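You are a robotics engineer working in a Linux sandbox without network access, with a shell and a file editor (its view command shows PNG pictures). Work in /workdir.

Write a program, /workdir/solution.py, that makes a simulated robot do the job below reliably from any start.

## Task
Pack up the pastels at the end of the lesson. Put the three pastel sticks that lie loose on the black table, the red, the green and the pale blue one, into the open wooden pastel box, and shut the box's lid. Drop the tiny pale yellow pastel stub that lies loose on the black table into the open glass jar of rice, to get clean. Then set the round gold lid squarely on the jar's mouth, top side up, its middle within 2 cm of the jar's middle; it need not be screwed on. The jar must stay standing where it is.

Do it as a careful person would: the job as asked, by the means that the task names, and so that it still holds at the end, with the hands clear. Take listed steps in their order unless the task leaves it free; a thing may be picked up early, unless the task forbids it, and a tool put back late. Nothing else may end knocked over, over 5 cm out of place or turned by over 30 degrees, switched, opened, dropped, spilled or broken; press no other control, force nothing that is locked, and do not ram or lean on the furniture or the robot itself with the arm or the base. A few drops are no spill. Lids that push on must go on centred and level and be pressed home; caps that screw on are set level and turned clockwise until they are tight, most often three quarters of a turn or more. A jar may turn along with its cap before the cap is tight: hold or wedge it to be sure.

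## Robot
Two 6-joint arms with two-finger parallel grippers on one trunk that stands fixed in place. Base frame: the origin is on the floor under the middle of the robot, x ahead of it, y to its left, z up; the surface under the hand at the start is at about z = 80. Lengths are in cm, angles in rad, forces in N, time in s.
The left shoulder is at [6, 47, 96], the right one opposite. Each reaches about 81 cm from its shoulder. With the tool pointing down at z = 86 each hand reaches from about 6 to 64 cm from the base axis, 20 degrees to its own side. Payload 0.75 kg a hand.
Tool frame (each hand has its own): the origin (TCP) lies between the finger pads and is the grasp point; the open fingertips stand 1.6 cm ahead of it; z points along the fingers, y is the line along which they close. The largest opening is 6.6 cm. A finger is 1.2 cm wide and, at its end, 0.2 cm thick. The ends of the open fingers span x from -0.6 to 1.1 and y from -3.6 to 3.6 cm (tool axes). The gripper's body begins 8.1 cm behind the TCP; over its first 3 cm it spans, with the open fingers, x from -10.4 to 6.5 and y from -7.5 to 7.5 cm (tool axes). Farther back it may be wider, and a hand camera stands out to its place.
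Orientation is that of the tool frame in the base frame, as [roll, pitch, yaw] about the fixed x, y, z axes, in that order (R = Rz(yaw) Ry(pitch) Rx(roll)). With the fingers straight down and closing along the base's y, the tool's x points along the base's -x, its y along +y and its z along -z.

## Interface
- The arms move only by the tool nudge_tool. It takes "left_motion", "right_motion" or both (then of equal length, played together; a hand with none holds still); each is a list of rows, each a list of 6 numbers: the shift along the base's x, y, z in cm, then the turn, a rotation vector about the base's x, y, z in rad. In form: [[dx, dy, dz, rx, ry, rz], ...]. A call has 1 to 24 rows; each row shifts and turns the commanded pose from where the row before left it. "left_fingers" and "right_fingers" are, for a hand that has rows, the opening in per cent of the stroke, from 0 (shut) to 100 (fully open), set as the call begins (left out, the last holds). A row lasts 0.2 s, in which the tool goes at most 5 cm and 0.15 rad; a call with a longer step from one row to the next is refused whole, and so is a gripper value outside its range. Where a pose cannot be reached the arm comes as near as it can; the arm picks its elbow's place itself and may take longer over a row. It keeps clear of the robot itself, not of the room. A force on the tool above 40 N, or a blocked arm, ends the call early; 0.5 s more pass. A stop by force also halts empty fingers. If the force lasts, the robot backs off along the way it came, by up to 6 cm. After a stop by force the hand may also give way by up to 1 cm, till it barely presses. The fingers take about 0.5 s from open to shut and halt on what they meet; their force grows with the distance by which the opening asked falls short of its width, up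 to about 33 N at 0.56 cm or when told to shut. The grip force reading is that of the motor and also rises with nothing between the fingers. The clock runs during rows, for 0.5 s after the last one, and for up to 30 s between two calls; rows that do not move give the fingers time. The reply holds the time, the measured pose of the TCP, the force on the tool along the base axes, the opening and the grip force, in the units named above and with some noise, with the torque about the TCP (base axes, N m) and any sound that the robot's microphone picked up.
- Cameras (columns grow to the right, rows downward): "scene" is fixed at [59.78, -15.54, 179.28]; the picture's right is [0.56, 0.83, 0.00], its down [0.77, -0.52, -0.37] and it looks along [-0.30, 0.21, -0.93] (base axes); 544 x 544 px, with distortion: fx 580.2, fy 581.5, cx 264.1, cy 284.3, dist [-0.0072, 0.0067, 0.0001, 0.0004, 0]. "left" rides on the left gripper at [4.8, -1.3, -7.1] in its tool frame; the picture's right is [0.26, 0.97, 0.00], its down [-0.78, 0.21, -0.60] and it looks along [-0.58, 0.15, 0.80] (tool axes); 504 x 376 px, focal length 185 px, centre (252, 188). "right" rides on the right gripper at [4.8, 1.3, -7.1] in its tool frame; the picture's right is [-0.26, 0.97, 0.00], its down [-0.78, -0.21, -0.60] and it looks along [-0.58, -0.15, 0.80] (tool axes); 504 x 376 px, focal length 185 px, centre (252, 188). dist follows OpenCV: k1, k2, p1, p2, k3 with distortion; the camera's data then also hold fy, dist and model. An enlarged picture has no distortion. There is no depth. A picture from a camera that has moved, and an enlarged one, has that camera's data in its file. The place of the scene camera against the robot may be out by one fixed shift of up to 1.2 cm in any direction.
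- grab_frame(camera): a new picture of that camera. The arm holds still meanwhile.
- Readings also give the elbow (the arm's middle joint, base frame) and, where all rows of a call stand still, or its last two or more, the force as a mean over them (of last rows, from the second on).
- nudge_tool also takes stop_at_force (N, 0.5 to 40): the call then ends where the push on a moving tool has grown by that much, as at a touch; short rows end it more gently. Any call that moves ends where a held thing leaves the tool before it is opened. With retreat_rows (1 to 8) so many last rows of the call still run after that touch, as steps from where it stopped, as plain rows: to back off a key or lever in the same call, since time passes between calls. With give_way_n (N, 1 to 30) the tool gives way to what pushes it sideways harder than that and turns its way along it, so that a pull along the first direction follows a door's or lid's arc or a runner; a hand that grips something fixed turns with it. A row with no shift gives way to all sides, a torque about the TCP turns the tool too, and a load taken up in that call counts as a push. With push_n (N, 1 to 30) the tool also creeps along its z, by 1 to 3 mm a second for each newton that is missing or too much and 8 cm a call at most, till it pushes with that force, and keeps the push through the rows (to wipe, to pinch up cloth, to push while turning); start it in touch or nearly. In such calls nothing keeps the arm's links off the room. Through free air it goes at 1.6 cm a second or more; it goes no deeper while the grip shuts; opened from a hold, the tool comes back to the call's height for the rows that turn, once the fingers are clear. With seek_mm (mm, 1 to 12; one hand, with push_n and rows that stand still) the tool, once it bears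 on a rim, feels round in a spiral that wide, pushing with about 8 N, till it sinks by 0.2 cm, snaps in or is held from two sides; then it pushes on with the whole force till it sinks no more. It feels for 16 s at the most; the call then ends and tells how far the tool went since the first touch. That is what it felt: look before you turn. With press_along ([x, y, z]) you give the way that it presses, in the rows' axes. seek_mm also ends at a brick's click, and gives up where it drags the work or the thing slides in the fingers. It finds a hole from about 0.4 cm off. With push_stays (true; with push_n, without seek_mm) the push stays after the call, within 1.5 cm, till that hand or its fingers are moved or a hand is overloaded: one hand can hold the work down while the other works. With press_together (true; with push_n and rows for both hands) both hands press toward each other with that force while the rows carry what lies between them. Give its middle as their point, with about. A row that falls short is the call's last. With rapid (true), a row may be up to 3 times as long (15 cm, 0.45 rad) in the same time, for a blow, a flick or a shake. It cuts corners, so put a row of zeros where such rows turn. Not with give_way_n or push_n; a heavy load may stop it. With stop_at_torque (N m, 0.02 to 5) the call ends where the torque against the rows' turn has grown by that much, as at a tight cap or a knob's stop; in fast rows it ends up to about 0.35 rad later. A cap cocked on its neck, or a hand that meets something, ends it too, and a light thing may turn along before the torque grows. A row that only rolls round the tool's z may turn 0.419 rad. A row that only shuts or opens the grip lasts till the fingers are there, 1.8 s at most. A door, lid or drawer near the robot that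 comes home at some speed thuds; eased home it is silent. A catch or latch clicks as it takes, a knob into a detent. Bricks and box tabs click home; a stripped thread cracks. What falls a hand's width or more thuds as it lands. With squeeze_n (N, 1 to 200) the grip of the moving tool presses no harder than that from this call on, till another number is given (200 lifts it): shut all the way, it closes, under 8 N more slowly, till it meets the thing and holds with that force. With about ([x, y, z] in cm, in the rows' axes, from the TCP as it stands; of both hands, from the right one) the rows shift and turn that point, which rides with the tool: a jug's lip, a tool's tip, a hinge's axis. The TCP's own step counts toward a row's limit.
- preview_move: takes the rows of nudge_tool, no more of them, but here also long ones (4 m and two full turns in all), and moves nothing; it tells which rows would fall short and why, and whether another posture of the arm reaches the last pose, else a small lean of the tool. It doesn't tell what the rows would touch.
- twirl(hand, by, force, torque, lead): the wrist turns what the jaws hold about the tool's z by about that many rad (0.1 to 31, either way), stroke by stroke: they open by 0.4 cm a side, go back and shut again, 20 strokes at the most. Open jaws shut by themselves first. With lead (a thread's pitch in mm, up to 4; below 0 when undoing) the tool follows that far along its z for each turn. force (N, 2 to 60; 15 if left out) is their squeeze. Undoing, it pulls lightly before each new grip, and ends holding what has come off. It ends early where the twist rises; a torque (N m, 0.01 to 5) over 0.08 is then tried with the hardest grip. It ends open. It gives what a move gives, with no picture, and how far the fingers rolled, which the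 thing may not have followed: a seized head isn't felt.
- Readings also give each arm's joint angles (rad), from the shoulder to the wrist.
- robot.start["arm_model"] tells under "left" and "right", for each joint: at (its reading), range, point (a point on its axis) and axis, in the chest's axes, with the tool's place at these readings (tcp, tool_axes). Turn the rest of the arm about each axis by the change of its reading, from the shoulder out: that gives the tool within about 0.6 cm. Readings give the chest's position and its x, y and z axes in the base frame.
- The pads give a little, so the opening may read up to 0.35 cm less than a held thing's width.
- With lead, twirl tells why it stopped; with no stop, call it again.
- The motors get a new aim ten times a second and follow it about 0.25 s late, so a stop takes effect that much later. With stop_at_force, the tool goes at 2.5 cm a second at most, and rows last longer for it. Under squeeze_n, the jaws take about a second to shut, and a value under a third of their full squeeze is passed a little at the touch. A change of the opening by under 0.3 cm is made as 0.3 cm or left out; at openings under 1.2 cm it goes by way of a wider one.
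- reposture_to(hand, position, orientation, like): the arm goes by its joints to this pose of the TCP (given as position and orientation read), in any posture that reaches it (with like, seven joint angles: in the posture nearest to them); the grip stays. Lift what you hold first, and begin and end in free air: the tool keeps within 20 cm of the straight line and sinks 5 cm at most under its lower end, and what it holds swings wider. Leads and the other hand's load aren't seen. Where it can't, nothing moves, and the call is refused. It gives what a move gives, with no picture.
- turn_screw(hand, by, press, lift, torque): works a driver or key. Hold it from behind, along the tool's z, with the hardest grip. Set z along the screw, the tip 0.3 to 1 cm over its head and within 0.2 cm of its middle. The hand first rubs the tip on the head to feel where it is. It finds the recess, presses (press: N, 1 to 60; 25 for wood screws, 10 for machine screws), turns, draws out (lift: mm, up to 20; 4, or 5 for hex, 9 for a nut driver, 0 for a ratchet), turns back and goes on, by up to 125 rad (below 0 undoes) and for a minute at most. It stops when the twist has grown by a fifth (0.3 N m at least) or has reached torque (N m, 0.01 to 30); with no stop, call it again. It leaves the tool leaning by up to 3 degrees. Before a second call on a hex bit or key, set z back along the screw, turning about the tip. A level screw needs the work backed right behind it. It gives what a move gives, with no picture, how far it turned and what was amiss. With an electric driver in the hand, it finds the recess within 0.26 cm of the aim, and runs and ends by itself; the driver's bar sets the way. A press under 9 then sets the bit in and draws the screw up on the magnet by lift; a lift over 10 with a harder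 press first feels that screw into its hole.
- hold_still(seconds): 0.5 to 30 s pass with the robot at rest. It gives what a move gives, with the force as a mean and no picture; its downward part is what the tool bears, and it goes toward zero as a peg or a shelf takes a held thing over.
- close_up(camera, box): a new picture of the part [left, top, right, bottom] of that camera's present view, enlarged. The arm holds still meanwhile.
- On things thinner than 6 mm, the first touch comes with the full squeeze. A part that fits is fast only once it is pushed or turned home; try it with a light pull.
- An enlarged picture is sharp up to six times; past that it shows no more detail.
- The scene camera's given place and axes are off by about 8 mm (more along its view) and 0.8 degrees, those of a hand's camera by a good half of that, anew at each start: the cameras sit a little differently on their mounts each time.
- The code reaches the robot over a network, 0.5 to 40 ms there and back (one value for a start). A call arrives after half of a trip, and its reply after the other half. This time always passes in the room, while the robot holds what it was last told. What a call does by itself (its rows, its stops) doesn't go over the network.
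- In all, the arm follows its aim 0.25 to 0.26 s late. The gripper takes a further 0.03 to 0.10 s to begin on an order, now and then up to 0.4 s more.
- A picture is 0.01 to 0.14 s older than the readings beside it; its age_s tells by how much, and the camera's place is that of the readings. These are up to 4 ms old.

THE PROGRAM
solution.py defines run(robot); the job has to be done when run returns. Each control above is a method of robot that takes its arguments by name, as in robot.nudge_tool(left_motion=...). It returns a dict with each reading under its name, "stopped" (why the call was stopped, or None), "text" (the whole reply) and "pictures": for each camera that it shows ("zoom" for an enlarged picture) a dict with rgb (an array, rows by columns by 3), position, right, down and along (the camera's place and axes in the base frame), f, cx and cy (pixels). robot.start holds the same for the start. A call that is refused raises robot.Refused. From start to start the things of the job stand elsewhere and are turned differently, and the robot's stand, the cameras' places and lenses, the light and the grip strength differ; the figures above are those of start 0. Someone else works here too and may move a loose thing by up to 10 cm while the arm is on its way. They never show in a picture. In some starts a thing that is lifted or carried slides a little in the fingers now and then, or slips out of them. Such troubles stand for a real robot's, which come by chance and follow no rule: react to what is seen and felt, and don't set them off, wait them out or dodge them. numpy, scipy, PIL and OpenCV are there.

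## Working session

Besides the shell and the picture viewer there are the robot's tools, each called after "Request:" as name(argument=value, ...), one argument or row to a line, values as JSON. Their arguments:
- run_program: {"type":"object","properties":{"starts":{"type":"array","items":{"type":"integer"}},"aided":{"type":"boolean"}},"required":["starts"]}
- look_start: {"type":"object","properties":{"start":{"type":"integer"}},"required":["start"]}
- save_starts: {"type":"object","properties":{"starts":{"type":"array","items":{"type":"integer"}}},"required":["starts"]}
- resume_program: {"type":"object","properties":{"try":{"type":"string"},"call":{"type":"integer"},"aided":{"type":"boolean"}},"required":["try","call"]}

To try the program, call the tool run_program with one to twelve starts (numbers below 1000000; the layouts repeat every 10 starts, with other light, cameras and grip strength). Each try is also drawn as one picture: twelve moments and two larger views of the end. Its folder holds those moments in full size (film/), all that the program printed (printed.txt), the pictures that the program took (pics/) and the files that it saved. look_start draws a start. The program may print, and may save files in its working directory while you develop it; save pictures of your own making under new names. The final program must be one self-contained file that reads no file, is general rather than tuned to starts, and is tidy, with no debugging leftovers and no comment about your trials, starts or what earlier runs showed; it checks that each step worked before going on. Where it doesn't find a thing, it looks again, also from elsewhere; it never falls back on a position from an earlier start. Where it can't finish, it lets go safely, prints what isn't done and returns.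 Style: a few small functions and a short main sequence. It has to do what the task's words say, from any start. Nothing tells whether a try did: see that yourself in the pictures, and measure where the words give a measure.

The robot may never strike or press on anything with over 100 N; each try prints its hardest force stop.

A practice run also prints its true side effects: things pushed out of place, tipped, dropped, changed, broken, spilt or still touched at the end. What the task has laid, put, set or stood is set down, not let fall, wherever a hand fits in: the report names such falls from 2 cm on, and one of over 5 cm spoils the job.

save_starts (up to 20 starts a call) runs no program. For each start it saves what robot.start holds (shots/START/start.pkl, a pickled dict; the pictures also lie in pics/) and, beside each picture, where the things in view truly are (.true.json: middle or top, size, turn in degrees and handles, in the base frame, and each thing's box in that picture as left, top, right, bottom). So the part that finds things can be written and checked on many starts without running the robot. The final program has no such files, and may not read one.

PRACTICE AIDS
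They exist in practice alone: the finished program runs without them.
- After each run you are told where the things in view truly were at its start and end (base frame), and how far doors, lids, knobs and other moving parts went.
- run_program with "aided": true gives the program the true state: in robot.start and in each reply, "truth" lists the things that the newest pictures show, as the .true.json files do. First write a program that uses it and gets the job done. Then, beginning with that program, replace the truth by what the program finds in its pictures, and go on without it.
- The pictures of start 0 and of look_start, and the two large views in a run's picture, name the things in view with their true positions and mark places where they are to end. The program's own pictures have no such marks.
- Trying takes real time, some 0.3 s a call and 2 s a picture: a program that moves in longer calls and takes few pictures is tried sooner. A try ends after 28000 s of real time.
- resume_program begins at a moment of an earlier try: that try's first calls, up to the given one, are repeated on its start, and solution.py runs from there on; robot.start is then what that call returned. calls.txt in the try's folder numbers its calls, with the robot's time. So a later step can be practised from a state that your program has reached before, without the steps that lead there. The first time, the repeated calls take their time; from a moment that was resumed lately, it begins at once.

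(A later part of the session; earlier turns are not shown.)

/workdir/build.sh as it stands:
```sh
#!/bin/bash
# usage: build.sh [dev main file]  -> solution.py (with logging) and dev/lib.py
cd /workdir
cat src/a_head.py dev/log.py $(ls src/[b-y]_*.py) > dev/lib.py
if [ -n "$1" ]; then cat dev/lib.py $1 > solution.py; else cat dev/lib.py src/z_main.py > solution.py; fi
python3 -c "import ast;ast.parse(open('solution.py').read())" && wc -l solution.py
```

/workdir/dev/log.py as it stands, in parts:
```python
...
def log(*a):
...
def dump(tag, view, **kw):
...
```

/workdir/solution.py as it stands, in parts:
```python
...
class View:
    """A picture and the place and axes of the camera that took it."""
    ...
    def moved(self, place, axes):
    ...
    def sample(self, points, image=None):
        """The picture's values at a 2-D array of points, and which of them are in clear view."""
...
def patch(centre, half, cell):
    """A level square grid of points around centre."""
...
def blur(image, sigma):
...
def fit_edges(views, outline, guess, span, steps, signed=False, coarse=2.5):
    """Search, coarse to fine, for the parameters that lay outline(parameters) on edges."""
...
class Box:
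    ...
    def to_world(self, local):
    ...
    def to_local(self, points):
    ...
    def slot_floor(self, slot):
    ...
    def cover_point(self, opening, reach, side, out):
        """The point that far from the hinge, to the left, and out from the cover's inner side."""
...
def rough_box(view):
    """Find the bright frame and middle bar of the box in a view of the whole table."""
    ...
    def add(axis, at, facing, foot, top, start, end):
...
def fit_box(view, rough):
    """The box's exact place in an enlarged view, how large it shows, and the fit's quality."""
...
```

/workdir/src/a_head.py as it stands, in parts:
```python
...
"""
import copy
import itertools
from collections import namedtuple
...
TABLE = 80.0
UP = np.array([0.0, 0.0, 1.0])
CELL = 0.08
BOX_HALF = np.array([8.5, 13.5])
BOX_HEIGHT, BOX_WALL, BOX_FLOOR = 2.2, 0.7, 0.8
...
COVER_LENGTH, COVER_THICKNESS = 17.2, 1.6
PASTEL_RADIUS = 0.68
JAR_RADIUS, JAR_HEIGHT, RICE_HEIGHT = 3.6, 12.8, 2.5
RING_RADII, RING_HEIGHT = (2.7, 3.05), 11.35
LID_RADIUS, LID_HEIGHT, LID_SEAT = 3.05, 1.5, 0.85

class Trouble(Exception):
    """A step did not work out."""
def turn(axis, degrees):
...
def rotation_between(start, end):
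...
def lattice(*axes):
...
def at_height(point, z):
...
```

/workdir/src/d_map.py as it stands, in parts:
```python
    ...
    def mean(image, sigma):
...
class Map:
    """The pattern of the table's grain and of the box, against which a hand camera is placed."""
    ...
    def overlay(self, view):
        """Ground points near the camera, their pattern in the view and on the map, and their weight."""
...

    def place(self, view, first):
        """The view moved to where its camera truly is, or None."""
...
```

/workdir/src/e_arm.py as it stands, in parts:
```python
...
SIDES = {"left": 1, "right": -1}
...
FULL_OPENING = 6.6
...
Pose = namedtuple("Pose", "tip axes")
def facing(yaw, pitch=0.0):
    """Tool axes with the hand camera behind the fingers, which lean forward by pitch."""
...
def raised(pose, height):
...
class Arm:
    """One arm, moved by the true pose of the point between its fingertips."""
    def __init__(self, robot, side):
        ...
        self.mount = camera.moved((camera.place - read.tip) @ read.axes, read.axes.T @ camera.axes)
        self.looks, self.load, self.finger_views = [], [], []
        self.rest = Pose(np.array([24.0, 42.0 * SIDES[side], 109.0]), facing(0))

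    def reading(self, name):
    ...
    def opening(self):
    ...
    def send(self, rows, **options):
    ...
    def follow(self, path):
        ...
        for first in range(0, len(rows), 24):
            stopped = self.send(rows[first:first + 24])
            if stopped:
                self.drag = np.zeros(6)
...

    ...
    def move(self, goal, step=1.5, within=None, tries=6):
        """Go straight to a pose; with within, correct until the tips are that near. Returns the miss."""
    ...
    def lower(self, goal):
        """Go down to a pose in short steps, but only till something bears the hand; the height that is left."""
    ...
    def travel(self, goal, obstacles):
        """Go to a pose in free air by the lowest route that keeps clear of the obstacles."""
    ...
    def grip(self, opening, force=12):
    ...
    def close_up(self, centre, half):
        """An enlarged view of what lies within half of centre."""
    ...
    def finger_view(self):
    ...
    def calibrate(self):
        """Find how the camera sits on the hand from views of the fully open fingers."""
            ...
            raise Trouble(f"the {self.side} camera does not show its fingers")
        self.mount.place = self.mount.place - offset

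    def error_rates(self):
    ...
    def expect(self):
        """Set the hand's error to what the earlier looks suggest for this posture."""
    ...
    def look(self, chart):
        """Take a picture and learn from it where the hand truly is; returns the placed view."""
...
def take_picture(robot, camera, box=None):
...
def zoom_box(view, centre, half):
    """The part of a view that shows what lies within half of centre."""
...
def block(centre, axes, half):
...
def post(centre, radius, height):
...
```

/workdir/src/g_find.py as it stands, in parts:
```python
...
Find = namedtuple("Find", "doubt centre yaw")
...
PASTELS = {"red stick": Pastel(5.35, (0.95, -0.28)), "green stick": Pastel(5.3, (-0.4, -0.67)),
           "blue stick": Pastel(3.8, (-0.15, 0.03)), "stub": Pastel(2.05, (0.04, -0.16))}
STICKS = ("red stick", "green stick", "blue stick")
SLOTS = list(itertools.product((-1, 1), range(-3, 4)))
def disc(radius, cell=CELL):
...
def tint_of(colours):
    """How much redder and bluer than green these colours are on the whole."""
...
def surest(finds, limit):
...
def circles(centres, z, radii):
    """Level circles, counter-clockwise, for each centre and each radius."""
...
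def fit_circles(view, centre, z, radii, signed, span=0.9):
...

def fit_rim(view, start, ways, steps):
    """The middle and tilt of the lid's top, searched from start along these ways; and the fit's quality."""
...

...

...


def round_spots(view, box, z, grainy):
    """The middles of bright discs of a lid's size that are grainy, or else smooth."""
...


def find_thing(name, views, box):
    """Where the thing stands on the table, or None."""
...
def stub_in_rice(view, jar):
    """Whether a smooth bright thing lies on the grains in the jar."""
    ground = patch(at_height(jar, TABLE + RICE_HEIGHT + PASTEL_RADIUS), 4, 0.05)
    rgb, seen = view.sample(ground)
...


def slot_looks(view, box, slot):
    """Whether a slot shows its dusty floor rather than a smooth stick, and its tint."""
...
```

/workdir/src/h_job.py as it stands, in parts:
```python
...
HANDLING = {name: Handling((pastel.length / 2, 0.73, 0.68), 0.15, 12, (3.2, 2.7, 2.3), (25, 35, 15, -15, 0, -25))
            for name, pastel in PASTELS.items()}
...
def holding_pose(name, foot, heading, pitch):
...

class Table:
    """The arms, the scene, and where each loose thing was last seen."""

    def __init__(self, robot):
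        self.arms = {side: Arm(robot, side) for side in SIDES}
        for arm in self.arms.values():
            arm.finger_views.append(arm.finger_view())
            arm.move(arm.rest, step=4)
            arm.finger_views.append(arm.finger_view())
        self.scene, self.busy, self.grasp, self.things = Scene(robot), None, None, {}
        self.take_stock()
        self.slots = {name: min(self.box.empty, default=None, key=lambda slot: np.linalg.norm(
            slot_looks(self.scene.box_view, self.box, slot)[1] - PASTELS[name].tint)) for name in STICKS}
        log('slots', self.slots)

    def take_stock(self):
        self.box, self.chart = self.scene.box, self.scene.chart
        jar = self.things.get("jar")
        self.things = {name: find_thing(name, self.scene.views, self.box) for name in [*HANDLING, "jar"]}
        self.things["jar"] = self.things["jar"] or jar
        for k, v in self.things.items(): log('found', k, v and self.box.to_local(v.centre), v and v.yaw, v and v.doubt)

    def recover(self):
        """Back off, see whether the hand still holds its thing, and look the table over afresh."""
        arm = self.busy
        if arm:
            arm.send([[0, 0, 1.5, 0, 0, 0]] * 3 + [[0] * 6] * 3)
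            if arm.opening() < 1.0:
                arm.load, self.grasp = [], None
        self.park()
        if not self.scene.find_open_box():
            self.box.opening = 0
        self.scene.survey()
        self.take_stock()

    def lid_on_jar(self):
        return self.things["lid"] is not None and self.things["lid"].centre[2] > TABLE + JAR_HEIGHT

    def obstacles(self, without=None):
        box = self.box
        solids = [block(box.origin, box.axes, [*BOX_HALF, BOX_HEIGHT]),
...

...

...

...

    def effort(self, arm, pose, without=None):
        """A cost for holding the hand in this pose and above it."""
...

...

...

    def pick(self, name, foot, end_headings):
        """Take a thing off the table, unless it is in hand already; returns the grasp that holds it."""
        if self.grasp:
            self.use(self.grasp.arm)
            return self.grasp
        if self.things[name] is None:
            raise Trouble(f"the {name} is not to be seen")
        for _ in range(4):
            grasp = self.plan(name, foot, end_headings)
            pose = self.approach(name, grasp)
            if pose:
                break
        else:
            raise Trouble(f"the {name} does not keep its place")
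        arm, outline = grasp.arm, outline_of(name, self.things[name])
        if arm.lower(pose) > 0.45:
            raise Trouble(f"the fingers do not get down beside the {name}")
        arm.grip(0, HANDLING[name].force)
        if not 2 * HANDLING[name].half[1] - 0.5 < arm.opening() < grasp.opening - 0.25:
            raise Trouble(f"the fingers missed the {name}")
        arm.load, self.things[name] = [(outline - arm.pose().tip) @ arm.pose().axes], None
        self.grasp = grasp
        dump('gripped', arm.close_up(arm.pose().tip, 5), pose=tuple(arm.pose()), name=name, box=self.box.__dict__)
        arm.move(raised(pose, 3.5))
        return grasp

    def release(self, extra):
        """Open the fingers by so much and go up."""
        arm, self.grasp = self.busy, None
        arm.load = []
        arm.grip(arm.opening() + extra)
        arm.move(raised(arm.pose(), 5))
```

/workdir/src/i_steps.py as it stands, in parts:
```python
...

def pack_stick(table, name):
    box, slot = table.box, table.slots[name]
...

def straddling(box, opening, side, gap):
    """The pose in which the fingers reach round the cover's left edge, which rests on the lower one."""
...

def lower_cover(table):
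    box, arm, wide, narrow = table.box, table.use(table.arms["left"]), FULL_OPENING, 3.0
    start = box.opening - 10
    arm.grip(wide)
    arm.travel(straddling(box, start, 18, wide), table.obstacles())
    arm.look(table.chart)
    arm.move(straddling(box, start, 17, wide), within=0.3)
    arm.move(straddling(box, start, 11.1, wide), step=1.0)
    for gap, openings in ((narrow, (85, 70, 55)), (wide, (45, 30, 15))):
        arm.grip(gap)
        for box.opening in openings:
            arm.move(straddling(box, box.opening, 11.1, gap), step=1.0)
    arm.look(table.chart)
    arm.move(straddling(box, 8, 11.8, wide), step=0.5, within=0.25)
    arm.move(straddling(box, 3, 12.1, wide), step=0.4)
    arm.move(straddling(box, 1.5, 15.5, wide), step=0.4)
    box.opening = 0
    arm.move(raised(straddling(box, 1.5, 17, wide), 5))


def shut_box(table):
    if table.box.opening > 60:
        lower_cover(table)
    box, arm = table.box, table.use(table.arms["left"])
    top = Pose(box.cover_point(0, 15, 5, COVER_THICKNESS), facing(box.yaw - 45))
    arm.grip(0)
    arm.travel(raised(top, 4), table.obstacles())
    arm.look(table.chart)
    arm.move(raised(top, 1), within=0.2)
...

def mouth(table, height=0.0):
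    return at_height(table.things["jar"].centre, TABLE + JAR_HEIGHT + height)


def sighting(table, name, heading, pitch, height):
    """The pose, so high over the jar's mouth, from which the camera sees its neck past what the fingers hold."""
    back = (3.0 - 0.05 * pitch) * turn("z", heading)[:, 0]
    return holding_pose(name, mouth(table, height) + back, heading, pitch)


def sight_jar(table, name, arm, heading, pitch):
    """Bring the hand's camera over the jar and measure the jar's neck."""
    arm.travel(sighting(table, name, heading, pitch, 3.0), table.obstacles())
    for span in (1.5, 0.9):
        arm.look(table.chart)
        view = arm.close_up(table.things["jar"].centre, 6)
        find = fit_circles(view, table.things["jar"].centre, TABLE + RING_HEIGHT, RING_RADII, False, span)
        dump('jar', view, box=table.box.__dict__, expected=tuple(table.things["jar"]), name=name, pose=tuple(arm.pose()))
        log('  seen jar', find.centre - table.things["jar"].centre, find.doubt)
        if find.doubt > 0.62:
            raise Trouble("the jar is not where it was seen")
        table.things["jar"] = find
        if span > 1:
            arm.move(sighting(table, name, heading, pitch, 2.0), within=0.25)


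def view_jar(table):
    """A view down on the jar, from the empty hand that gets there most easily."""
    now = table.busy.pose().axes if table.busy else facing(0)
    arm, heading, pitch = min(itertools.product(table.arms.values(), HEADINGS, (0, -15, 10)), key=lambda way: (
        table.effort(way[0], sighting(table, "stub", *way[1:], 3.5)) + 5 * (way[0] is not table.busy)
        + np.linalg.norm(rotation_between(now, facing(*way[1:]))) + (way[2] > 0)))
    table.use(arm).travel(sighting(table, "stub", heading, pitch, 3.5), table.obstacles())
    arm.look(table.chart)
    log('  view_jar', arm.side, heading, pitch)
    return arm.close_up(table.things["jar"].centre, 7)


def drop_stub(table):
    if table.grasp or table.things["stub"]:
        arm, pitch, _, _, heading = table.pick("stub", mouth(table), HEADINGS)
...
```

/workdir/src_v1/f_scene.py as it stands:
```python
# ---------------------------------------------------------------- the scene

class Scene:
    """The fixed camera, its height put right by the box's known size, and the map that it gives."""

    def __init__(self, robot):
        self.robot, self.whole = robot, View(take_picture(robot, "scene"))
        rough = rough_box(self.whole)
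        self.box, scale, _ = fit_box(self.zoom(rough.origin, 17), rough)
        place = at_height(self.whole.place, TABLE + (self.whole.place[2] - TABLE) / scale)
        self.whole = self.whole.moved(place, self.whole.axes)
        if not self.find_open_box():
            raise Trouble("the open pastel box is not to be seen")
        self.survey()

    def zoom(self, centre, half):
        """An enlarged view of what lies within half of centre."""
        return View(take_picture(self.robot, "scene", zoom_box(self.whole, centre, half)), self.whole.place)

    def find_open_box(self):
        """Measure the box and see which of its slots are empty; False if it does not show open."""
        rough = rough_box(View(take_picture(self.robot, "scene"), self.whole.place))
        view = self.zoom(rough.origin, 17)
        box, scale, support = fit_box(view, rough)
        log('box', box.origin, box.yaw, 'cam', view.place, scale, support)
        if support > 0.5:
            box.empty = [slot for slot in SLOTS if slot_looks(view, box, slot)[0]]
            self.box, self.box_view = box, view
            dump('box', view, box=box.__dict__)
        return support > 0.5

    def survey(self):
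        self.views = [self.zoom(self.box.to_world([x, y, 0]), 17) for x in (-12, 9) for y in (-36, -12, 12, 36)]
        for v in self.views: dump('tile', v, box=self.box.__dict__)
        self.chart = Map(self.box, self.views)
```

```bash
cd /workdir && rm -rf src_v2 && cp -r src src_v2 && python3 - <<'E'
import re
def sub(path, old, new):
    s=open(path).read(); assert s.count(old)==1,(path,old,s.count(old)); open(path,'w').write(s.replace(old,new))

# map: box check
sub('src/d_map.py','''    def place(self, view, first):''','''    def shows_box(self, view):
        """Whether a placed view shows the box's pattern where the map has it."""
        ground, pattern, known, weight = self.overlay(view)
        pattern, known = (blur(image * weight, 1)[ground[..., 2] > TABLE] for image in (pattern, known))
        log('   box agreement', 2 * (pattern * known).sum() / ((pattern ** 2 + known ** 2).sum() + 1e-6))
        return 2 * (pattern * known).sum() >= 0.3 * (pattern ** 2 + known ** 2).sum()

    def place(self, view, first):''')

# arm: slips between calls
sub('src/e_arm.py','''            stopped = self.send(rows[first:first + 24])
            if stopped:''','''            stopped = self.send(rows[first:first + 24]) or (self.load and self.opening() < 1 and "it holds nothing")
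            if stopped:''')
sub('src/e_arm.py','''        self.looks, self.load, self.finger_views = [], [], []
        self.rest = Pose(np.array([24.0, 42.0 * SIDES[side], 109.0]), facing(0))
''','''        self.looks, self.load, self.finger_views, self.rest = [], [], [], read
''')

open('src/f_scene.py','w').write('''
# ---------------------------------------------------------------- the scene

class Scene:
    """The fixed camera, its height put right by the box's known size, and the map that it gives."""

    def __init__(self, robot):
        self.robot, self.whole = robot, View(take_picture(robot, "scene"))
        rough = rough_box(self.whole)
        _, scale, _ = fit_box(self.zoom(rough.origin, 17), rough)
        place = at_height(self.whole.place, TABLE + (self.whole.place[2] - TABLE) / scale)
        self.whole, self.box_views = self.whole.moved(place, self.whole.axes), []

    def zoom(self, centre, half):
        """An enlarged view of what lies within half of centre."""
        return View(take_picture(self.robot, "scene", zoom_box(self.whole, centre, half)), self.whole.place)

    def find_open_box(self):
        """Measure the box and see which of its slots are empty; None if it does not show open."""
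        rough = rough_box(View(take_picture(self.robot, "scene"), self.whole.place))
        view = self.zoom(rough.origin, 17)
        box, scale, support = fit_box(view, rough)
        log('box', box.origin, box.yaw, 'cam', view.place, scale, support)
        if support < 0.5:
            return None
        box.empty = [slot for slot in SLOTS if slot_looks(view, box, slot)[0]]
        self.box_views.append((view, box))
        dump('box', view, box=box.__dict__)
        return box

    def survey(self, box):
        """Enlarged views of the table around the box."""
        views = [self.zoom(box.to_world([x, y, 0]), 17) for x in (-12, 9) for y in (-36, -12, 12, 36)]
        for v in views: dump('tile', v, box=box.__dict__)
        return views

''')

s=open('src/g_find.py').read()
a=s.index('def fit_rim'); b=s.index('def round_spots')
s=s[:a]+'''def fit_rim(view, radii, start, ways, steps):
    """The middle and tilt of concentric circles, searched from start along these ways; and the fit's quality."""
    rims = circles(np.zeros((1, 2)), 0, radii)

    def outline(tries):
        places = start + tries @ ways
        return rims @ Rotation.from_rotvec(-places[:, 3:]).as_matrix()[:, None] + places[:, None, None, :3]

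    best, support = fit_edges([view], outline, np.zeros(len(ways)), np.ones(len(ways)), steps, coarse=3)
    return start + best @ ways, support


def fit_neck(view, near, span):
    """The middle of the band round the jar's neck, whose size in the view gives its height; or None."""
    centre = fit_circles(view, near, TABLE + RING_HEIGHT, RING_RADII, False, span).centre
    ways = np.array([[0.25, 0, 0], [0, 0.25, 0], 0.6 * (centre - view.place) / (centre - view.place)[2]])
    fit, support = fit_rim(view, RING_RADII, np.r_[centre, 0, 0, 0], np.c_[ways, 0 * ways], 13)
    log('  seen jar', fit[:3] - near, support)
    return Find(1 - support, fit[:3], 0.0) if support > 0.38 else None


def fit_lid(view, near):
    """The middle of the lid's top, if it lies near that point, and its tilt in degrees."""
    fit, _ = fit_rim(view, [LID_TOP_RADIUS], np.r_[near, 0, 0, 0], np.diag([1.6, 1.6, 0.7, 0, 0, 0])[:3], 27)
    fit, support = fit_rim(view, [LID_TOP_RADIUS], fit, np.diag([0.4, 0.4, 0.3, 0.22, 0.22, 0])[:5], 7)
    log('LID', fit[:3] - near, np.degrees(fit[3:]), support)
    return Find(1 - support, fit[:3], 0.0) if support > 0.5 else None, np.degrees(np.linalg.norm(fit[3:]))


'''+s[b:]
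s=s.replace('''    ground = patch(at_height(jar, TABLE + RICE_HEIGHT + PASTEL_RADIUS), 4, 0.05)''','''    ground = patch(jar + (RICE_HEIGHT + PASTEL_RADIUS - RING_HEIGHT) * UP, 4, 0.05)''')
s=s.replace('''def slot_looks(''','''def stick_in_box(before, now, pastel):
    """Where a stick of this kind has come to lie in the box between two (view, box) pairs, or None."""
    local = lattice(np.arange(-9, 9, CELL), np.arange(-14, 14, CELL), [2.0])[:, :, 0]
    old, new = (view.sample(box.to_world(local))[0] for view, box in (before, now))
    change = np.linalg.norm(blur(np.log((new + 10) / (old + 10)), 2), axis=-1)
    count, labels = cv2.connectedComponents(cv2.morphologyEx(np.uint8(change > 0.3), cv2.MORPH_OPEN, disc(0.35)))
    finds = []
    for spot in (labels == i for i in range(1, count)):
        points = now[1].to_world(local[spot])
        way = np.linalg.eigh(np.cov(points[:, :2].T))[1][:, 1]
        misfit = np.r_[(tint_of(new[spot]) - pastel.tint) / 0.15, (np.ptp(points[:, :2] @ way) - pastel.length) / 0.8]
        finds.append(Find((misfit ** 2).sum(), points.mean(0), np.degrees(np.arctan2(way[1], way[0]))))
    log('in box', [(round(f.doubt, 1), now[1].to_local(f.centre), round(f.yaw)) for f in finds])
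    return surest(finds, 11)


def slot_looks(''')
open('src/g_find.py','w').write(s)
sub('src/a_head.py','LID_RADIUS, LID_HEIGHT, LID_SEAT = 3.05, 1.5, 0.85','LID_RADIUS, LID_TOP_RADIUS, LID_HEIGHT, LID_SEAT = 3.05, 3.0, 1.5, 0.85')

s=open('src/h_job.py').read()
a=s.index('class Table:'); b=s.index('    def effort(')
s=s[:a]+'''class Table:
    """The arms, the box, the map, and where each loose thing was last seen."""

    def __init__(self, robot):
        self.robot, self.arms = robot, {side: Arm(robot, side) for side in SIDES}
        self.busy, self.grasp, self.taken_at, self.things, self.delivered = None, None, None, {}, set()
        for rest in ([24, 42, 109], [22, 30, 112]):
            for arm in self.arms.values():
                arm.finger_views.append(arm.finger_view())
                arm.rest = Pose(np.multiply(rest, [1.0, SIDES[arm.side], 1.0]), facing(0))
                arm.move(arm.rest, step=4)
                arm.finger_views.append(arm.finger_view())
            self.scene = Scene(robot)
            self.box = self.scene.find_open_box()
            if self.box and len(self.box.empty) >= len(STICKS):
                break
        else:
            raise Trouble("the open pastel box is not to be seen")
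        self.take_stock()
        tints = {slot: slot_looks(*self.scene.box_views[0], slot)[1] for slot in self.box.empty}
        self.slots = dict(zip(STICKS, min(itertools.permutations(tints, len(STICKS)), key=lambda slots: sum(
            np.linalg.norm(tints[slot] - PASTELS[name].tint) for slot, name in zip(slots, STICKS)))))
        log('slots', self.slots)

    def take_stock(self):
        views, jar = self.scene.survey(self.box), self.things.get("jar")
        self.chart = Map(self.box, views)
        self.things = {name: find_thing(name, views, self.box) for name in [*HANDLING, "jar"]}
        self.things["jar"] = self.things["jar"] or jar
        for k, v in self.things.items(): log('found', k, v and self.box.to_local(v.centre), v and v.yaw, v and v.doubt)

    def recover(self):
        """Back off, see whether the hand still holds its thing, and look the table over afresh."""
        arm = self.busy
        if arm:
            arm.send([[0, 0, 1.5, 0, 0, 0]] * 3 + [[0] * 6] * 3)
            if arm.opening() < 1:
                arm.load, self.grasp = [], None
        self.park()
        self.box.opening = 0
        self.box = self.scene.find_open_box() or self.box
        self.take_stock()

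    def lost(self, name):
        return self.grasp is None and self.things[name] is None

    def locate(self, name):
        """Where a thing lies; if the fixed camera did not show it, the hands' cameras go and look."""
        for y, x in itertools.product((-36, -18, 0, 18, 36), (-12, 5)):
            spot = self.box.to_world([x, y, 0])
            arm, pose = self.arms["left" if spot[1] > 0 else "right"], Pose(spot + [-3, 0, 19], facing(0))
            if self.things[name] is None and self.effort(arm, pose) < np.inf:
                self.use(arm).travel(pose, self.obstacles())
                arm.look(self.chart)
                self.things[name] = find_thing(name, [arm.close_up(spot, 13)], self.box)
                log('search', name, x, y, self.things[name])
        if self.things[name] is None:
            raise Trouble(f"the {name} is not to be seen")
        return self.things[name]

    def obstacles(self, without=None):
        """Distance functions of all known solids, except for one thing and what that rests on."""
        box, reach = self.box, COVER_LENGTH / 2 + 0.3
        solids = [block(box.origin, box.axes, [*BOX_HALF, BOX_HEIGHT]),
                  block(box.cover_point(box.opening, reach, 0, COVER_THICKNESS / 2),
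                        box.axes @ turn("y", box.opening), [reach, BOX_HALF[1], COVER_THICKNESS / 2])]
        for name, find in self.things.items():
            if find and name in PASTELS:
                solids.append(block(find.centre, turn("z", find.yaw), HANDLING[name].half))
            elif find:
                solids.append(post(find.centre, JAR_RADIUS, JAR_HEIGHT) if name == "jar"
                              else post(find.centre, LID_RADIUS, find.centre[2] - TABLE))
        if self.things.get(without) is None:
            return solids
        inside = foot_of(without, self.things[without]) + (0.5 if self.on_table(without) else -0.5) * UP
        return [distance for distance in solids if min(distance(np.array([inside, inside + UP]))) > 0]

    def on_table(self, name):
        return foot_of(name, self.things[name])[2] < TABLE + 0.1

    def park(self):
        if self.busy:
            self.busy.travel(self.busy.rest, self.obstacles())
        self.busy = None

    def use(self, arm):
        """Get the other arm out of the way; on first use, find out where this one truly is."""
        if arm is not self.busy:
            self.park()
        self.busy = arm
        if not arm.looks:
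            arm.grip(FULL_OPENING)
            arm.travel(Pose(self.box.to_world([-7, 27 * SIDES[arm.side], 19]), facing(0)), self.obstacles())
            arm.calibrate()
            arm.look(self.chart)
        return arm

    def look_at_box(self):
        if not self.chart.shows_box(self.busy.look(self.chart)):
            raise Trouble("the box is not where it was seen")

    def look_for(self, name):
        """Where the busy hand's camera sees the thing now, or None."""
        arm, expected = self.busy, self.things[name]
        if name == "lid" and not self.on_table(name):
            return fit_lid(arm.close_up(expected.centre, 7), expected.centre)[0]
        whole = arm.look(self.chart)
        if not self.on_table(name):
            return expected
        near = arm.close_up(expected.centre, 7)
        dump(name, near, box=self.box.__dict__, name=name, expected=tuple(expected))
        dump('whole', whole, box=self.box.__dict__, name=name, expected=tuple(expected))
        find = find_thing(name, [near], self.box) or find_thing(name, [whole], self.box)
        log('  seen', name, *((find.centre - expected.centre, find.yaw, find.doubt) if find else ['NONE']))
        return find

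'''+s[b:]
a=s.index('    def pick(')
s=s[:a]+'''    def pick(self, name, foot, end_headings):
        """Take a thing up, unless it is in hand already; returns the grasp that holds it."""
        if self.grasp:
            self.use(self.grasp.arm)
            return self.grasp
        self.locate(name)
        for _ in range(4):
            grasp = self.plan(name, foot, end_headings)
            pose = self.approach(name, grasp)
            if pose:
                break
        else:
            raise Trouble(f"the {name} does not keep its place")
        arm, outline = grasp.arm, outline_of(name, self.things[name])
        if arm.lower(pose) > (0.45 if self.on_table(name) else 1.0):
            raise Trouble(f"the fingers do not get down beside the {name}")
        arm.grip(0, HANDLING[name].force)
        if not 2 * HANDLING[name].half[1] - 0.5 < arm.opening() < grasp.opening - 0.25:
            arm.grip(grasp.opening)
            raise Trouble(f"the fingers missed the {name}")
        arm.load, self.things[name] = [(outline - arm.pose().tip) @ arm.pose().axes], None
        self.grasp, self.taken_at = grasp, pose
        dump('gripped', arm.close_up(arm.pose().tip, 5), pose=tuple(arm.pose()), name=name, box=self.box.__dict__)
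        arm.move(raised(pose, 3.5))
        return grasp

    def release(self, extra):
        """Open the fingers by so much and go up."""
        arm, self.grasp = self.busy, None
        arm.load = []
        arm.grip(arm.opening() + extra)
        arm.move(raised(arm.pose(), 5))

    def clear_hands(self):
        """Put back whatever is still in hand, and park."""
        if self.grasp:
            self.use(self.grasp.arm).travel(raised(self.taken_at, 3), self.obstacles())
            self.busy.lower(self.taken_at)
            self.release(0.7)
        self.park()

'''
open('src/h_job.py','w').write(s)

s=open('src/i_steps.py').read()
a=s.index('def pack_stick'); b=s.index('def straddling')
s=s[:a]+'''def fell_into_slot(table, name):
    """Look for a lost stick in the box: True if it lies in a free slot, else its place is noted."""
    box, find = table.box, stick_in_box(table.scene.box_views[0], table.scene.box_views[-1], PASTELS[name])
    for owner in STICKS[STICKS.index(name):] if find else []:
        off = (find.centre - box.slot_floor(table.slots[owner])) @ box.axes
        if abs(off[0]) < 1.8 and abs(off[1]) < 0.8 and abs(np.sin(np.radians(find.yaw - box.yaw))) < 0.3:
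            table.slots[owner], table.slots[name] = table.slots[name], table.slots[owner]
            return True
    table.things[name] = find
    return name in table.delivered and find is None


def pack_stick(table, name):
    if table.box.opening < 60:
        raise Trouble("the box does not stand open")
    if table.lost(name) and fell_into_slot(table, name):
        return
    box, slot = table.box, table.slots[name]
    grasp = table.pick(name, box.slot_floor(slot), [box.yaw, box.yaw + 180])
    arm, pose = grasp.arm, holding_pose(name, box.slot_floor(slot), grasp.end_heading, grasp.pitch)
    arm.travel(raised(pose, 3.4), table.obstacles())
    table.look_at_box()
    arm.move(raised(pose, 1.9), within=0.15)
    arm.look(table.chart)
    dump('held', arm.close_up(arm.pose().tip, 5), pose=tuple(arm.pose()), name=name, box=box.__dict__)
    arm.move(raised(pose, 1.3), within=0.13)
    arm.lower(pose)
    table.release(0.55)
    table.delivered.add(name)
    arm.look(table.chart)
    view = arm.close_up(box.slot_floor(slot), 6)
    dump('slot', view, box=box.__dict__, slot=slot, name=name)
    log('LOOKS', slot_looks(view, box, slot), 1000 * view.dbg)
    if slot_looks(view, box, slot)[0]:
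        raise Trouble(f"the {name} does not show in its slot")
    box.empty = [other for other in box.empty if other != slot]


'''+s[b:]
a=s.index('def lower_cover'); b=s.index('def shut_box')
s=s[:a]+'''def lower_cover(table):
    """Draw the cover forward between the loose fingers, let it down on the lower one and slip that out."""
    box, arm, wide, narrow = table.box, table.use(table.arms["left"]), FULL_OPENING, 3.0
    start = box.opening - 10
    arm.grip(wide)
    arm.travel(straddling(box, start, 18, wide), table.obstacles())
    table.look_at_box()
    arm.move(straddling(box, start, 17, wide), within=0.3)
    try:
        arm.move(straddling(box, start, 11.1, wide), step=1.0)
        for gap, openings in ((narrow, (85, 70, 55)), (wide, (45, 30, 15))):
            arm.grip(gap)
            for box.opening in openings:
                arm.move(straddling(box, box.opening, 11.1, gap), step=1.0)
        with contextlib.suppress(Trouble):
            arm.look(table.chart)
        arm.move(straddling(box, 8, 11.8, wide), step=0.5, within=0.25)
        arm.move(straddling(box, 3, 12.1, wide), step=0.4)
        arm.move(straddling(box, 1.5, 15.5, wide), step=0.4)
    except Trouble:
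        arm.grip(wide)
        arm.send([[*box.axes[:, 1].tolist(), 0, 0, 0]] * 7)
        raise
    box.opening = 0
    arm.move(raised(straddling(box, 1.5, 17, wide), 5))


'''+s[b:]
a=s.index('def mouth')
s=s[:a]+'''def mouth(table, height=0.0):
    return table.locate("jar").centre + (JAR_HEIGHT - RING_HEIGHT + height) * UP


def measure_jar(table, span):
    """Measure the jar's neck from where the busy hand is; returns the view."""
    view = table.busy.close_up(table.things["jar"].centre, 6)
    dump('jar', view, box=table.box.__dict__, expected=tuple(table.things["jar"]), pose=tuple(table.busy.pose()))
    find = fit_neck(view, table.things["jar"].centre, span)
    if find is None:
        raise Trouble("the jar is not where it was seen")
    table.things["jar"] = find
    return view


def sight_jar(table, name):
    """Hold the thing just beyond the jar, so that the camera sees the neck past it, and measure that."""
    arm, pitch, _, _, heading = table.grasp
    beyond_jar = (3.0 - 0.05 * pitch) * turn("z", heading)[:, 0]
    arm.travel(holding_pose(name, mouth(table, 3.0) + beyond_jar, heading, pitch), table.obstacles())
    measure_jar(table, 1.5)
    arm.move(holding_pose(name, mouth(table, 1.8) + beyond_jar, heading, pitch), within=0.25)
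    measure_jar(table, 0.4)


def face_jar(table, back):
    """Bring the camera of the handiest empty hand above the jar, so far behind its axis."""
    def pose(arm, heading, pitch):
        axes = facing(heading, pitch)
        return Pose(mouth(table, 13) - back * turn("z", heading)[:, 0] - axes @ arm.mount.place, axes)

    now = table.busy.pose().axes if table.busy else facing(0)
    way = min(itertools.product(table.arms.values(), HEADINGS, (0, -15, 15)), key=lambda way: (
        table.effort(way[0], pose(*way)) + 5 * (way[0] is not table.busy)
        + np.linalg.norm(rotation_between(now, facing(*way[1:])))))
    log('  face_jar', way[0].side, *way[1:])
    arm = table.use(way[0])
    arm.grip(FULL_OPENING)
    arm.travel(pose(*way), table.obstacles())


def rice_shows_stub(table):
    face_jar(table, 0.5)
    view = measure_jar(table, 1.5)
    dump('rice', view, jar=table.things['jar'].centre)
    log('INRICE', stub_in_rice(view, table.things["jar"].centre), view.dbg)
    return stub_in_rice(view, table.things["jar"].centre)


def drop_stub(table):
    if table.lost("stub") and ("stub" in table.delivered or rice_shows_stub(table)):
        return
    arm, pitch, _, _, heading = table.pick("stub", mouth(table), HEADINGS)
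    sight_jar(table, "stub")
    arm.move(holding_pose("stub", mouth(table, 1.0), heading, pitch), within=0.25)
    if arm.lower(holding_pose("stub", mouth(table, -0.8), heading, pitch)) > 0.5:
        raise Trouble("the stub does not go into the jar's mouth")
    table.release(0.7)
    table.delivered.add("stub")
    if not rice_shows_stub(table):
        raise Trouble("the stub does not show in the rice")


def lid_in_hand(table):
    """The middle of the held lid's top and its tilt, as a rotation vector."""
    arm, here = table.busy, table.busy.pose()
    view, across = arm.close_up(here.tip, 5), here.axes[:, 1]
    view.clear[:] = 1
    dump('held', view, pose=tuple(arm.pose()), name='lid', jar=table.things['jar'].centre, box=table.box.__dict__)
    top = here.tip + LID_HEIGHT * UP - holding_pose("lid", np.zeros(3), 0, table.grasp.pitch).tip
    ways = np.array([np.r_[0.9 * np.cross(across, UP), 0, 0, 0], np.r_[0.9 * UP, 0, 0, 0], np.r_[0, 0, 0, 0.3 * across]])
    fit, support = fit_rim(view, [LID_TOP_RADIUS], np.r_[top, 0, 0, 0], ways, 23)
    log('INHAND', fit[:3] - top, np.degrees(fit[3:]), support, 'to mouth', fit[:3] - mouth(table), truth_gap())
    if support < 0.4:
        raise Trouble("the lid does not show in the fingers")
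    return fit[:3], fit[3:]


def seat_lid(table, offset):
    """Lower the held lid, level, over the jar's neck; whether it went on."""
    arm = table.busy
    sight_jar(table, "lid")
    (top, tilt), here = lid_in_hand(table), arm.pose()
    level = Rotation.from_rotvec(-tilt).as_matrix()
    on_rim = Pose(mouth(table, LID_HEIGHT) + offset + level @ (here.tip - top), level @ here.axes)
    arm.move(raised(on_rim, 1.2))
    arm.expect()
    arm.move(raised(on_rim, 0.8), within=0.12)
    arm.move(raised(on_rim, 0.35), within=0.07)
    lid_in_hand(table)  # dbg
    left = arm.lower(raised(on_rim, -LID_SEAT - 0.15))
    top, tilt = lid_in_hand(table)
    log('SEAT', left, top[2] - mouth(table, LID_HEIGHT - LID_SEAT)[2], np.degrees(np.linalg.norm(tilt)))
    if top[2] < mouth(table, LID_HEIGHT - LID_SEAT + 0.3)[2] and np.linalg.norm(tilt) < np.radians(6):
        return True
    arm.move(raised(on_rim, 2.0))
    return False


def jar_is_capped(table):
    """Whether the lid shows level on the jar; if it lies askew there, its place is noted."""
    face_jar(table, 8.0)
    view = table.busy.close_up(mouth(table), 7)
    dump('capped', view, jar=table.things['jar'].centre)
    find, tilt = fit_lid(view, mouth(table, 1.0))
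    if find and tilt > 7:
        table.things["lid"] = find
    return find is not None and tilt <= 7


def cap_jar(table):
    if table.lost("lid") and jar_is_capped(table):
        return
    table.pick("lid", mouth(table), HEADINGS)
    offsets = [np.zeros(3)] + [0.25 * turn("z", table.grasp.end_heading + way)[:, 0] for way in (0, 180, 90, 270)]
    if not any(seat_lid(table, offset) for offset in offsets):
        raise Trouble("the lid does not go on the jar")
    table.release(1)
    if not jar_is_capped(table):
        raise Trouble("the lid does not show level on the jar")

'''
open('src/i_steps.py','w').write(s)
sub('src/a_head.py','import copy\n','import contextlib\nimport copy\n')
open('src/z_main.py','w').write('''
# ---------------------------------------------------------------- the job

def attempt(table, step, *names):
    """Do a step, looking the table over after each mishap; if it cannot be done, empty the hands."""
    for count in range(4):
        try:
            if count:
                table.recover()
            step(table, *names)
            return True
        except (Trouble, table.robot.Refused) as trouble:
            print(f"Trouble: {trouble}")
            log("TROUBLE", trouble)
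    with contextlib.suppress(Trouble, table.robot.Refused):
        table.recover()
        table.clear_hands()
    return False


def run(robot):
    try:
        table = Table(robot)
    except (Trouble, robot.Refused) as trouble:
        print(f"Nothing is done: {trouble}")
        return
    done = {f"{name} in the box": attempt(table, pack_stick, name) for name in STICKS}
    done["box shut"] = all(done.values()) and attempt(table, shut_box)
    done["stub in the rice"] = attempt(table, drop_stub)
    done["lid on the jar"] = done["stub in the rice"] and attempt(table, cap_jar)
    done["hands clear"] = attempt(table, Table.clear_hands)
    print("All done." if all(done.values()) else "Not done: " + ", ".join(part for part in done if not done[part]))
''')
open('dev/log.py','a').write('''def truth_gap():
    t = _truth[0] and _truth[0][0]
    if not t: return ''
    t = {x['name']: x for x in t}
    if 'jar lid' not in t or 'rice jar' not in t: return ''
    return 'TRUE', np.array(t['jar lid']['centre']) - t['rice jar']['centre'] - [0, 0, 6.4 - 0.75], t['jar lid'].get('tilt')


''')
E
./build.sh && python3 -m pyflakes solution.py 2>/dev/null | head; cat dev/t12.py | head -40; cat dev/fake.py | head -40
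```

```text
1406 solution.py
from fake import *
import lib
for s in range(1,11):
    box,views,T,d=load(s)
    rb=FakeRobot(s); t=Table.__new__(Table); t.arms={k:Arm(rb,k) for k in SIDES}; t.box=box; t.busy=None
    nm={'red stick':'scarlet pastel','green stick':'leaf green pastel','blue stick':'sky blue pastel','stub':'butter pastel stub','lid':'jar lid','jar':'rice jar'}
    t.things={k:find_thing(k,views,box) for k in nm}
    slots={'red stick':(-1,-1),'green stick':(1,0),'blue stick':(1,3)}
    lib.log=lambda *a: print('  ',*[round(float(x),1) if isinstance(x,(float,np.floating)) else x for x in a])
    print('start',s)
    for n in STICKS:
        t0=time.time(); t.plan(n,box.slot_floor(slots[n]),[box.yaw,box.yaw+180]); t.things[n]=None
    box.opening=0
    for n in ('stub','lid'):
        t0=time.time(); t.plan(n,mouth(t),np.arange(0,360,30)); t.things[n]=None; print('     time',round(time.time()-t0,1))
from data import *
class FakeRobot:
    def __init__(s,k=0): s.start=pickle.load(open('shots/%d/start.pkl'%k,'rb'))
```

```bash
cd /workdir && python3 - <<'E'
def sub(path, old, new):
    s=open(path).read(); assert s.count(old)==1,(path,old,s.count(old)); open(path,'w').write(s.replace(old,new))
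sub('src/h_job.py','''            arm.grip(FULL_OPENING)
            arm.travel(Pose(self.box.to_world([-7, 27 * SIDES[arm.side], 19]), facing(0)), self.obstacles())
            arm.calibrate()
''','''            arm.travel(Pose(self.box.to_world([-7, 27 * SIDES[arm.side], 19]), facing(0)), self.obstacles())
            if arm.finger_views:
                arm.calibrate()
''')
sub('src/e_arm.py','''        self.mount.place = self.mount.place - offset
''','''        self.mount.place, self.finger_views = self.mount.place - offset, []
''')
E
./build.sh
```

```text
1406 solution.py
```

Request:
run_program(
  starts=[447,668,886,774,1010,331],
  aided=true,
)

```text
start 447: the program ran to its end; ended at 295 s after 253 calls; force stops 0; side effects: none; picture: runs/018_start447/film.png
truly, at the start (base frame, cm): scarlet pastel middle [34.5, 26.4, 80.6], turned -15.0 degrees; wooden pastel box middle [45.0, 2.0, 81.1], turned -90.0 degrees; leaf green pastel middle [43.6, 19.8, 80.6], turned 94.0 degrees; sky blue pastel middle [29.8, 17.2, 80.7], turned 151.0 degrees; pastel box lid middle [56.9, 2.0, 90.5], turned to 104.0 degrees (shut 0.0, open 104.0); butter pastel stub middle [38.9, -35.3, 80.7], turned 19.0 degrees; rice jar middle [49.8, -17.1, 86.4], turned -96.0 degrees; jar lid middle [45.0, -31.0, 80.7], turned -90.0 degrees; lemon pastel middle [40.7, 9.4, 81.5], turned 3.0 degrees; gold pastel middle [41.3, 5.5, 81.4], turned 2.0 degrees; ochre pastel middle [41.0, 2.1, 81.5], turned -1.0 degrees; white pastel middle [41.0, 12.9, 81.5], turned -1.0 degrees; crimson pastel middle [41.0, -5.2, 81.4], turned 0.0 degrees; rose pastel middle [40.8, -8.9, 81.4], turned 1.0 degrees; cobalt pastel middle [48.8, 9.2, 81.4], turned 2.0 degrees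; turquoise pastel middle [49.1, 5.6, 81.4], turned -2.0 degrees
truly, at the end (base frame, cm): wooden pastel box middle [45.0, 1.8, 81.1], turned -90.0 degrees; pastel box lid middle [44.9, 1.8, 83.3], turned to -0.0 degrees (shut 0.0, open 104.0); butter pastel stub middle [50.2, -17.0, 83.1], turned -101.0 degrees; rice jar middle [50.0, -17.1, 86.4], turned -96.0 degrees; jar lid middle [50.0, -17.1, 92.7], turned -100.0 degrees
truly, parts that move: pastel box lid turns from 0 (shut) to 104 (open) degrees: 104 at the start, -0 to 104 on the way, -0 at the end; fixative pump slides from 0 (shut) to 6 (open) mm: -0 at the start, -0 to -0 on the way, -0 at the end
All done.

start 668: the program ran to its end; ended at 281 s after 231 calls; force stops 0; side effects: none; picture: runs/018_start668/film.png
truly, at the start (base frame, cm): scarlet pastel middle [32.0, 34.0, 80.6], turned -20.0 degrees; wooden pastel box middle [40.0, 12.0, 81.1], turned -90.0 degrees; leaf green pastel middle [44.8, 43.8, 80.6], turned -95.0 degrees; sky blue pastel middle [30.0, 29.0, 80.7], turned 25.0 degrees; pastel box lid middle [51.9, 12.0, 90.5], turned to 104.0 degrees (shut 0.0, open 104.0); butter pastel stub middle [25.0, -10.9, 80.7], turned 53.0 degrees; rice jar middle [40.8, -8.0, 86.4], turned -42.0 degrees; jar lid middle [40.0, -21.0, 80.7], turned -90.0 degrees; rose pastel middle [35.8, 1.1, 81.4], turned 1.0 degrees; crimson pastel middle [36.0, 4.8, 81.4], turned 0.0 degrees; ash grey pastel middle [44.1, 1.1, 81.4], turned 2.0 degrees; umber pastel middle [44.1, 4.6, 81.5], turned 3.0 degrees; ochre pastel middle [36.0, 12.1, 81.5], turned -1.0 degrees; lemon pastel middle [35.7, 19.4, 81.5], turned 3.0 degrees; white pastel middle [36.0, 22.9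, 81.5], turned -1.0 degrees; gold pastel middle [36.3, 15.5, 81.4], turned 2.0 degrees
truly, at the end (base frame, cm): wooden pastel box middle [39.9, 12.0, 81.1], turned -90.0 degrees; pastel box lid middle [39.9, 12.0, 83.3], turned to -0.0 degrees (shut 0.0, open 104.0); butter pastel stub middle [40.7, -8.1, 83.2], turned 54.0 degrees; rice jar middle [40.8, -8.0, 86.4], turned -42.0 degrees; jar lid middle [40.8, -8.0, 92.7], turned -44.0 degrees; cream pastel middle [53.8, -37.4, 80.7], turned -52.0 degrees
truly, parts that move: pastel box lid turns from 0 (shut) to 104 (open) degrees: 104 at the start, -0 to 104 on the way, -0 at the end; fixative pump slides from 0 (shut) to 6 (open) mm: -0 at the start, -0 to -0 on the way, -0 at the end
All done.

start 886: the program ran to its end; ended at 298 s after 253 calls; force stops 0; side effects: none; picture: runs/018_start886/film.png
truly, at the start (base frame, cm): scarlet pastel middle [36.6, 33.2, 80.6], turned -171.0 degrees; wooden pastel box middle [45.0, 7.0, 81.1], turned -90.0 degrees; leaf green pastel middle [45.9, 25.8, 80.6], turned -51.0 degrees; sky blue pastel middle [29.9, 17.3, 80.7], turned -37.0 degrees; pastel box lid middle [56.9, 7.0, 90.5], turned to 104.0 degrees (shut 0.0, open 104.0); butter pastel stub middle [33.6, -22.6, 80.7], turned -75.0 degrees; rice jar middle [46.9, -13.6, 86.4], turned 15.0 degrees; jar lid middle [45.0, -26.0, 80.7], turned -90.0 degrees; lemon pastel middle [40.7, 14.4, 81.5], turned 3.0 degrees; gold pastel middle [41.3, 10.5, 81.4], turned 2.0 degrees; white pastel middle [41.0, 17.9, 81.5], turned -1.0 degrees; ochre pastel middle [41.1, 7.1, 81.5], turned -1.0 degrees; crimson pastel middle [41.0, -0.2, 81.4], turned 0.0 degrees; rose pastel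 middle [40.8, -3.9, 81.4], turned 1.0 degrees; cobalt pastel middle [48.8, 14.2, 81.4], turned 2.0 degrees; turquoise pastel middle [49.1, 10.6, 81.4], turned -2.0 degrees
truly, at the end (base frame, cm): wooden pastel box middle [45.0, 6.9, 81.1], turned -90.0 degrees; pastel box lid middle [44.9, 6.9, 83.3], turned to -0.0 degrees (shut 0.0, open 104.0); butter pastel stub middle [46.8, -13.2, 83.2], turned -154.0 degrees; rice jar middle [47.0, -13.7, 86.4], turned 16.0 degrees; jar lid middle [47.0, -13.7, 92.7], turned -91.0 degrees
truly, parts that move: pastel box lid turns from 0 (shut) to 104 (open) degrees: 104 at the start, -0 to 104 on the way, -0 at the end; fixative pump slides from 0 (shut) to 6 (open) mm: -0 at the start, -0 to -0 on the way, -0 at the end
All done.

start 774: the program ran to its end; ended at 265 s after 233 calls; force stops 0; side effects: none; picture: runs/018_start774/film.png
truly, at the start (base frame, cm): scarlet pastel middle [41.3, 23.9, 80.6], turned -30.0 degrees; wooden pastel box middle [40.0, -3.0, 81.1], turned -90.0 degrees; leaf green pastel middle [47.9, 18.7, 80.6], turned 6.0 degrees; sky blue pastel middle [24.6, 11.5, 80.7], turned -34.0 degrees; pastel box lid middle [51.9, -3.0, 90.5], turned to 104.0 degrees (shut 0.0, open 104.0); butter pastel stub middle [30.3, -34.1, 80.7], turned -72.0 degrees; rice jar middle [41.9, -25.3, 86.4], turned 161.0 degrees; jar lid middle [40.0, -36.0, 80.7], turned -90.0 degrees; lemon pastel middle [35.7, 4.4, 81.5], turned 3.0 degrees; gold pastel middle [36.3, 0.5, 81.4], turned 2.0 degrees; white pastel middle [36.0, 7.9, 81.5], turned -1.0 degrees; ochre pastel middle [36.0, -2.9, 81.5], turned -1.0 degrees; cobalt pastel middle [43.8, 4.2, 81.4], turned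 2.0 degrees; turquoise pastel middle [44.1, 0.6, 81.4], turned -2.0 degrees; crimson pastel middle [36.0, -10.2, 81.4], turned 0.0 degrees; pine green pastel middle [44.2, -6.6, 81.4], turned -2.0 degrees
truly, at the end (base frame, cm): wooden pastel box middle [40.0, -2.8, 81.1], turned -90.0 degrees; pastel box lid middle [39.9, -2.8, 83.3], turned to -0.0 degrees (shut 0.0, open 104.0); butter pastel stub middle [41.8, -25.3, 83.2], turned -133.0 degrees; rice jar middle [41.8, -25.2, 86.4], turned 161.0 degrees; jar lid middle [41.8, -25.2, 92.7], turned 164.0 degrees; graphite stick middle [52.1, -29.1, 80.3], turned 122.0 degrees; cream pastel middle [53.8, -52.4, 80.7], turned -52.0 degrees
truly, parts that move: pastel box lid turns from 0 (shut) to 104 (open) degrees: 104 at the start, -0 to 104 on the way, -0 at the end; fixative pump slides from 0 (shut) to 6 (open) mm: -0 at the start, -0 to -0 on the way, -0 at the end
All done.

start 1010: the program ran to its end; ended at 263 s after 227 calls; force stops 0; side effects: none; picture: runs/018_start1010/film.png
truly, at the start (base frame, cm): scarlet pastel middle [36.9, 20.1, 80.6], turned 109.0 degrees; wooden pastel box middle [40.0, 2.0, 81.1], turned -90.0 degrees; leaf green pastel middle [41.2, 33.3, 80.6], turned 87.0 degrees; sky blue pastel middle [28.1, 11.0, 80.7], turned 174.0 degrees; pastel box lid middle [51.9, 2.0, 90.5], turned to 104.0 degrees (shut 0.0, open 104.0); butter pastel stub middle [34.0, -20.4, 80.7], turned -31.0 degrees; rice jar middle [42.6, -19.3, 86.4], turned -21.0 degrees; jar lid middle [40.0, -31.0, 80.7], turned -90.0 degrees; lemon pastel middle [35.7, 9.4, 81.5], turned 3.0 degrees; white pastel middle [36.0, 12.9, 81.5], turned -1.0 degrees;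 gold pastel middle [36.3, 5.5, 81.4], turned 2.0 degrees; rose pastel middle [35.8, -8.9, 81.4], turned 1.0 degrees; ochre pastel middle [36.0, 2.1, 81.5], turned -1.0 degrees; crimson pastel middle [36.0, -5.2, 81.4], turned 0.0 degrees; cobalt pastel middle [43.8, 9.2, 81.4], turned 2.0 degrees; turquoise pastel middle [44.1, 5.6, 81.4], turned -2.0 degrees
truly, at the end (base frame, cm): wooden pastel box middle [40.0, 2.0, 81.1], turned -90.0 degrees; pastel box lid middle [39.9, 2.0, 83.3], turned to -0.0 degrees (shut 0.0, open 104.0); butter pastel stub middle [42.4, -19.2, 83.2], turned -63.0 degrees; rice jar middle [42.6, -19.3, 86.4], turned -21.0 degrees; jar lid middle [42.6, -19.3, 92.7], turned -90.0 degrees; cream pastel middle [53.8, -47.4, 80.7], turned -52.0 degrees
truly, parts that move: pastel box lid turns from 0 (shut) to 104 (open) degrees: 104 at the start, -0 to 104 on the way, -0 at the end; fixative pump slides from 0 (shut) to 6 (open) mm: -0 at the start, -0 to -0 on the way, -0 at the end
All done.

start 331: the program ran to its end; ended at 286 s after 247 calls; force stops 0; side effects: none; picture: runs/018_start331/film.png
truly, at the start (base frame, cm): scarlet pastel middle [31.6, 21.7, 80.6], turned -32.0 degrees; wooden pastel box middle [40.0, 2.0, 81.1], turned -90.0 degrees; leaf green pastel middle [47.4, 26.6, 80.6], turned 82.0 degrees; sky blue pastel middle [29.1, 7.9, 80.7], turned 96.0 degrees; pastel box lid middle [51.9, 2.0, 90.5], turned to 104.0 degrees (shut 0.0, open 104.0); butter pastel stub middle [35.7, -24.7, 80.7], turned -166.0 degrees; rice jar middle [38.7, -18.4, 86.4], turned -8.0 degrees; jar lid middle [40.0, -31.0, 80.7], turned -90.0 degrees; lemon pastel middle [35.7, 9.4, 81.5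], turned 3.0 degrees; gold pastel middle [36.3, 5.5, 81.4], turned 2.0 degrees; rose pastel middle [35.8, -8.9, 81.4], turned 1.0 degrees; white pastel middle [36.0, 12.9, 81.5], turned -1.0 degrees; ochre pastel middle [36.0, 2.1, 81.5], turned -1.0 degrees; crimson pastel middle [36.0, -5.2, 81.4], turned 0.0 degrees; ash grey pastel middle [44.1, -8.9, 81.4], turned 2.0 degrees; cobalt pastel middle [43.8, 9.2, 81.4], turned 2.0 degrees
truly, at the end (base frame, cm): wooden pastel box middle [39.9, 2.1, 81.1], turned -90.0 degrees; pastel box lid middle [39.8, 2.1, 83.3], turned to -0.0 degrees (shut 0.0, open 104.0); butter pastel stub middle [37.8, -18.3, 83.1], turned 124.0 degrees; rice jar middle [38.5, -18.5, 86.4], turned -8.0 degrees; jar lid middle [38.5, -18.5, 92.7], turned -102.0 degrees; cream pastel middle [53.8, -47.4, 80.7], turned -52.0 degrees
truly, parts that move: pastel box lid turns from 0 (shut) to 104 (open) degrees: 104 at the start, -0 to 104 on the way, -0 at the end; fixative pump slides from 0 (shut) to 6 (open) mm: -0 at the start, -0 to -0 on the way, -0 at the end
Trouble: the stub does not show in the rice
All done.
```

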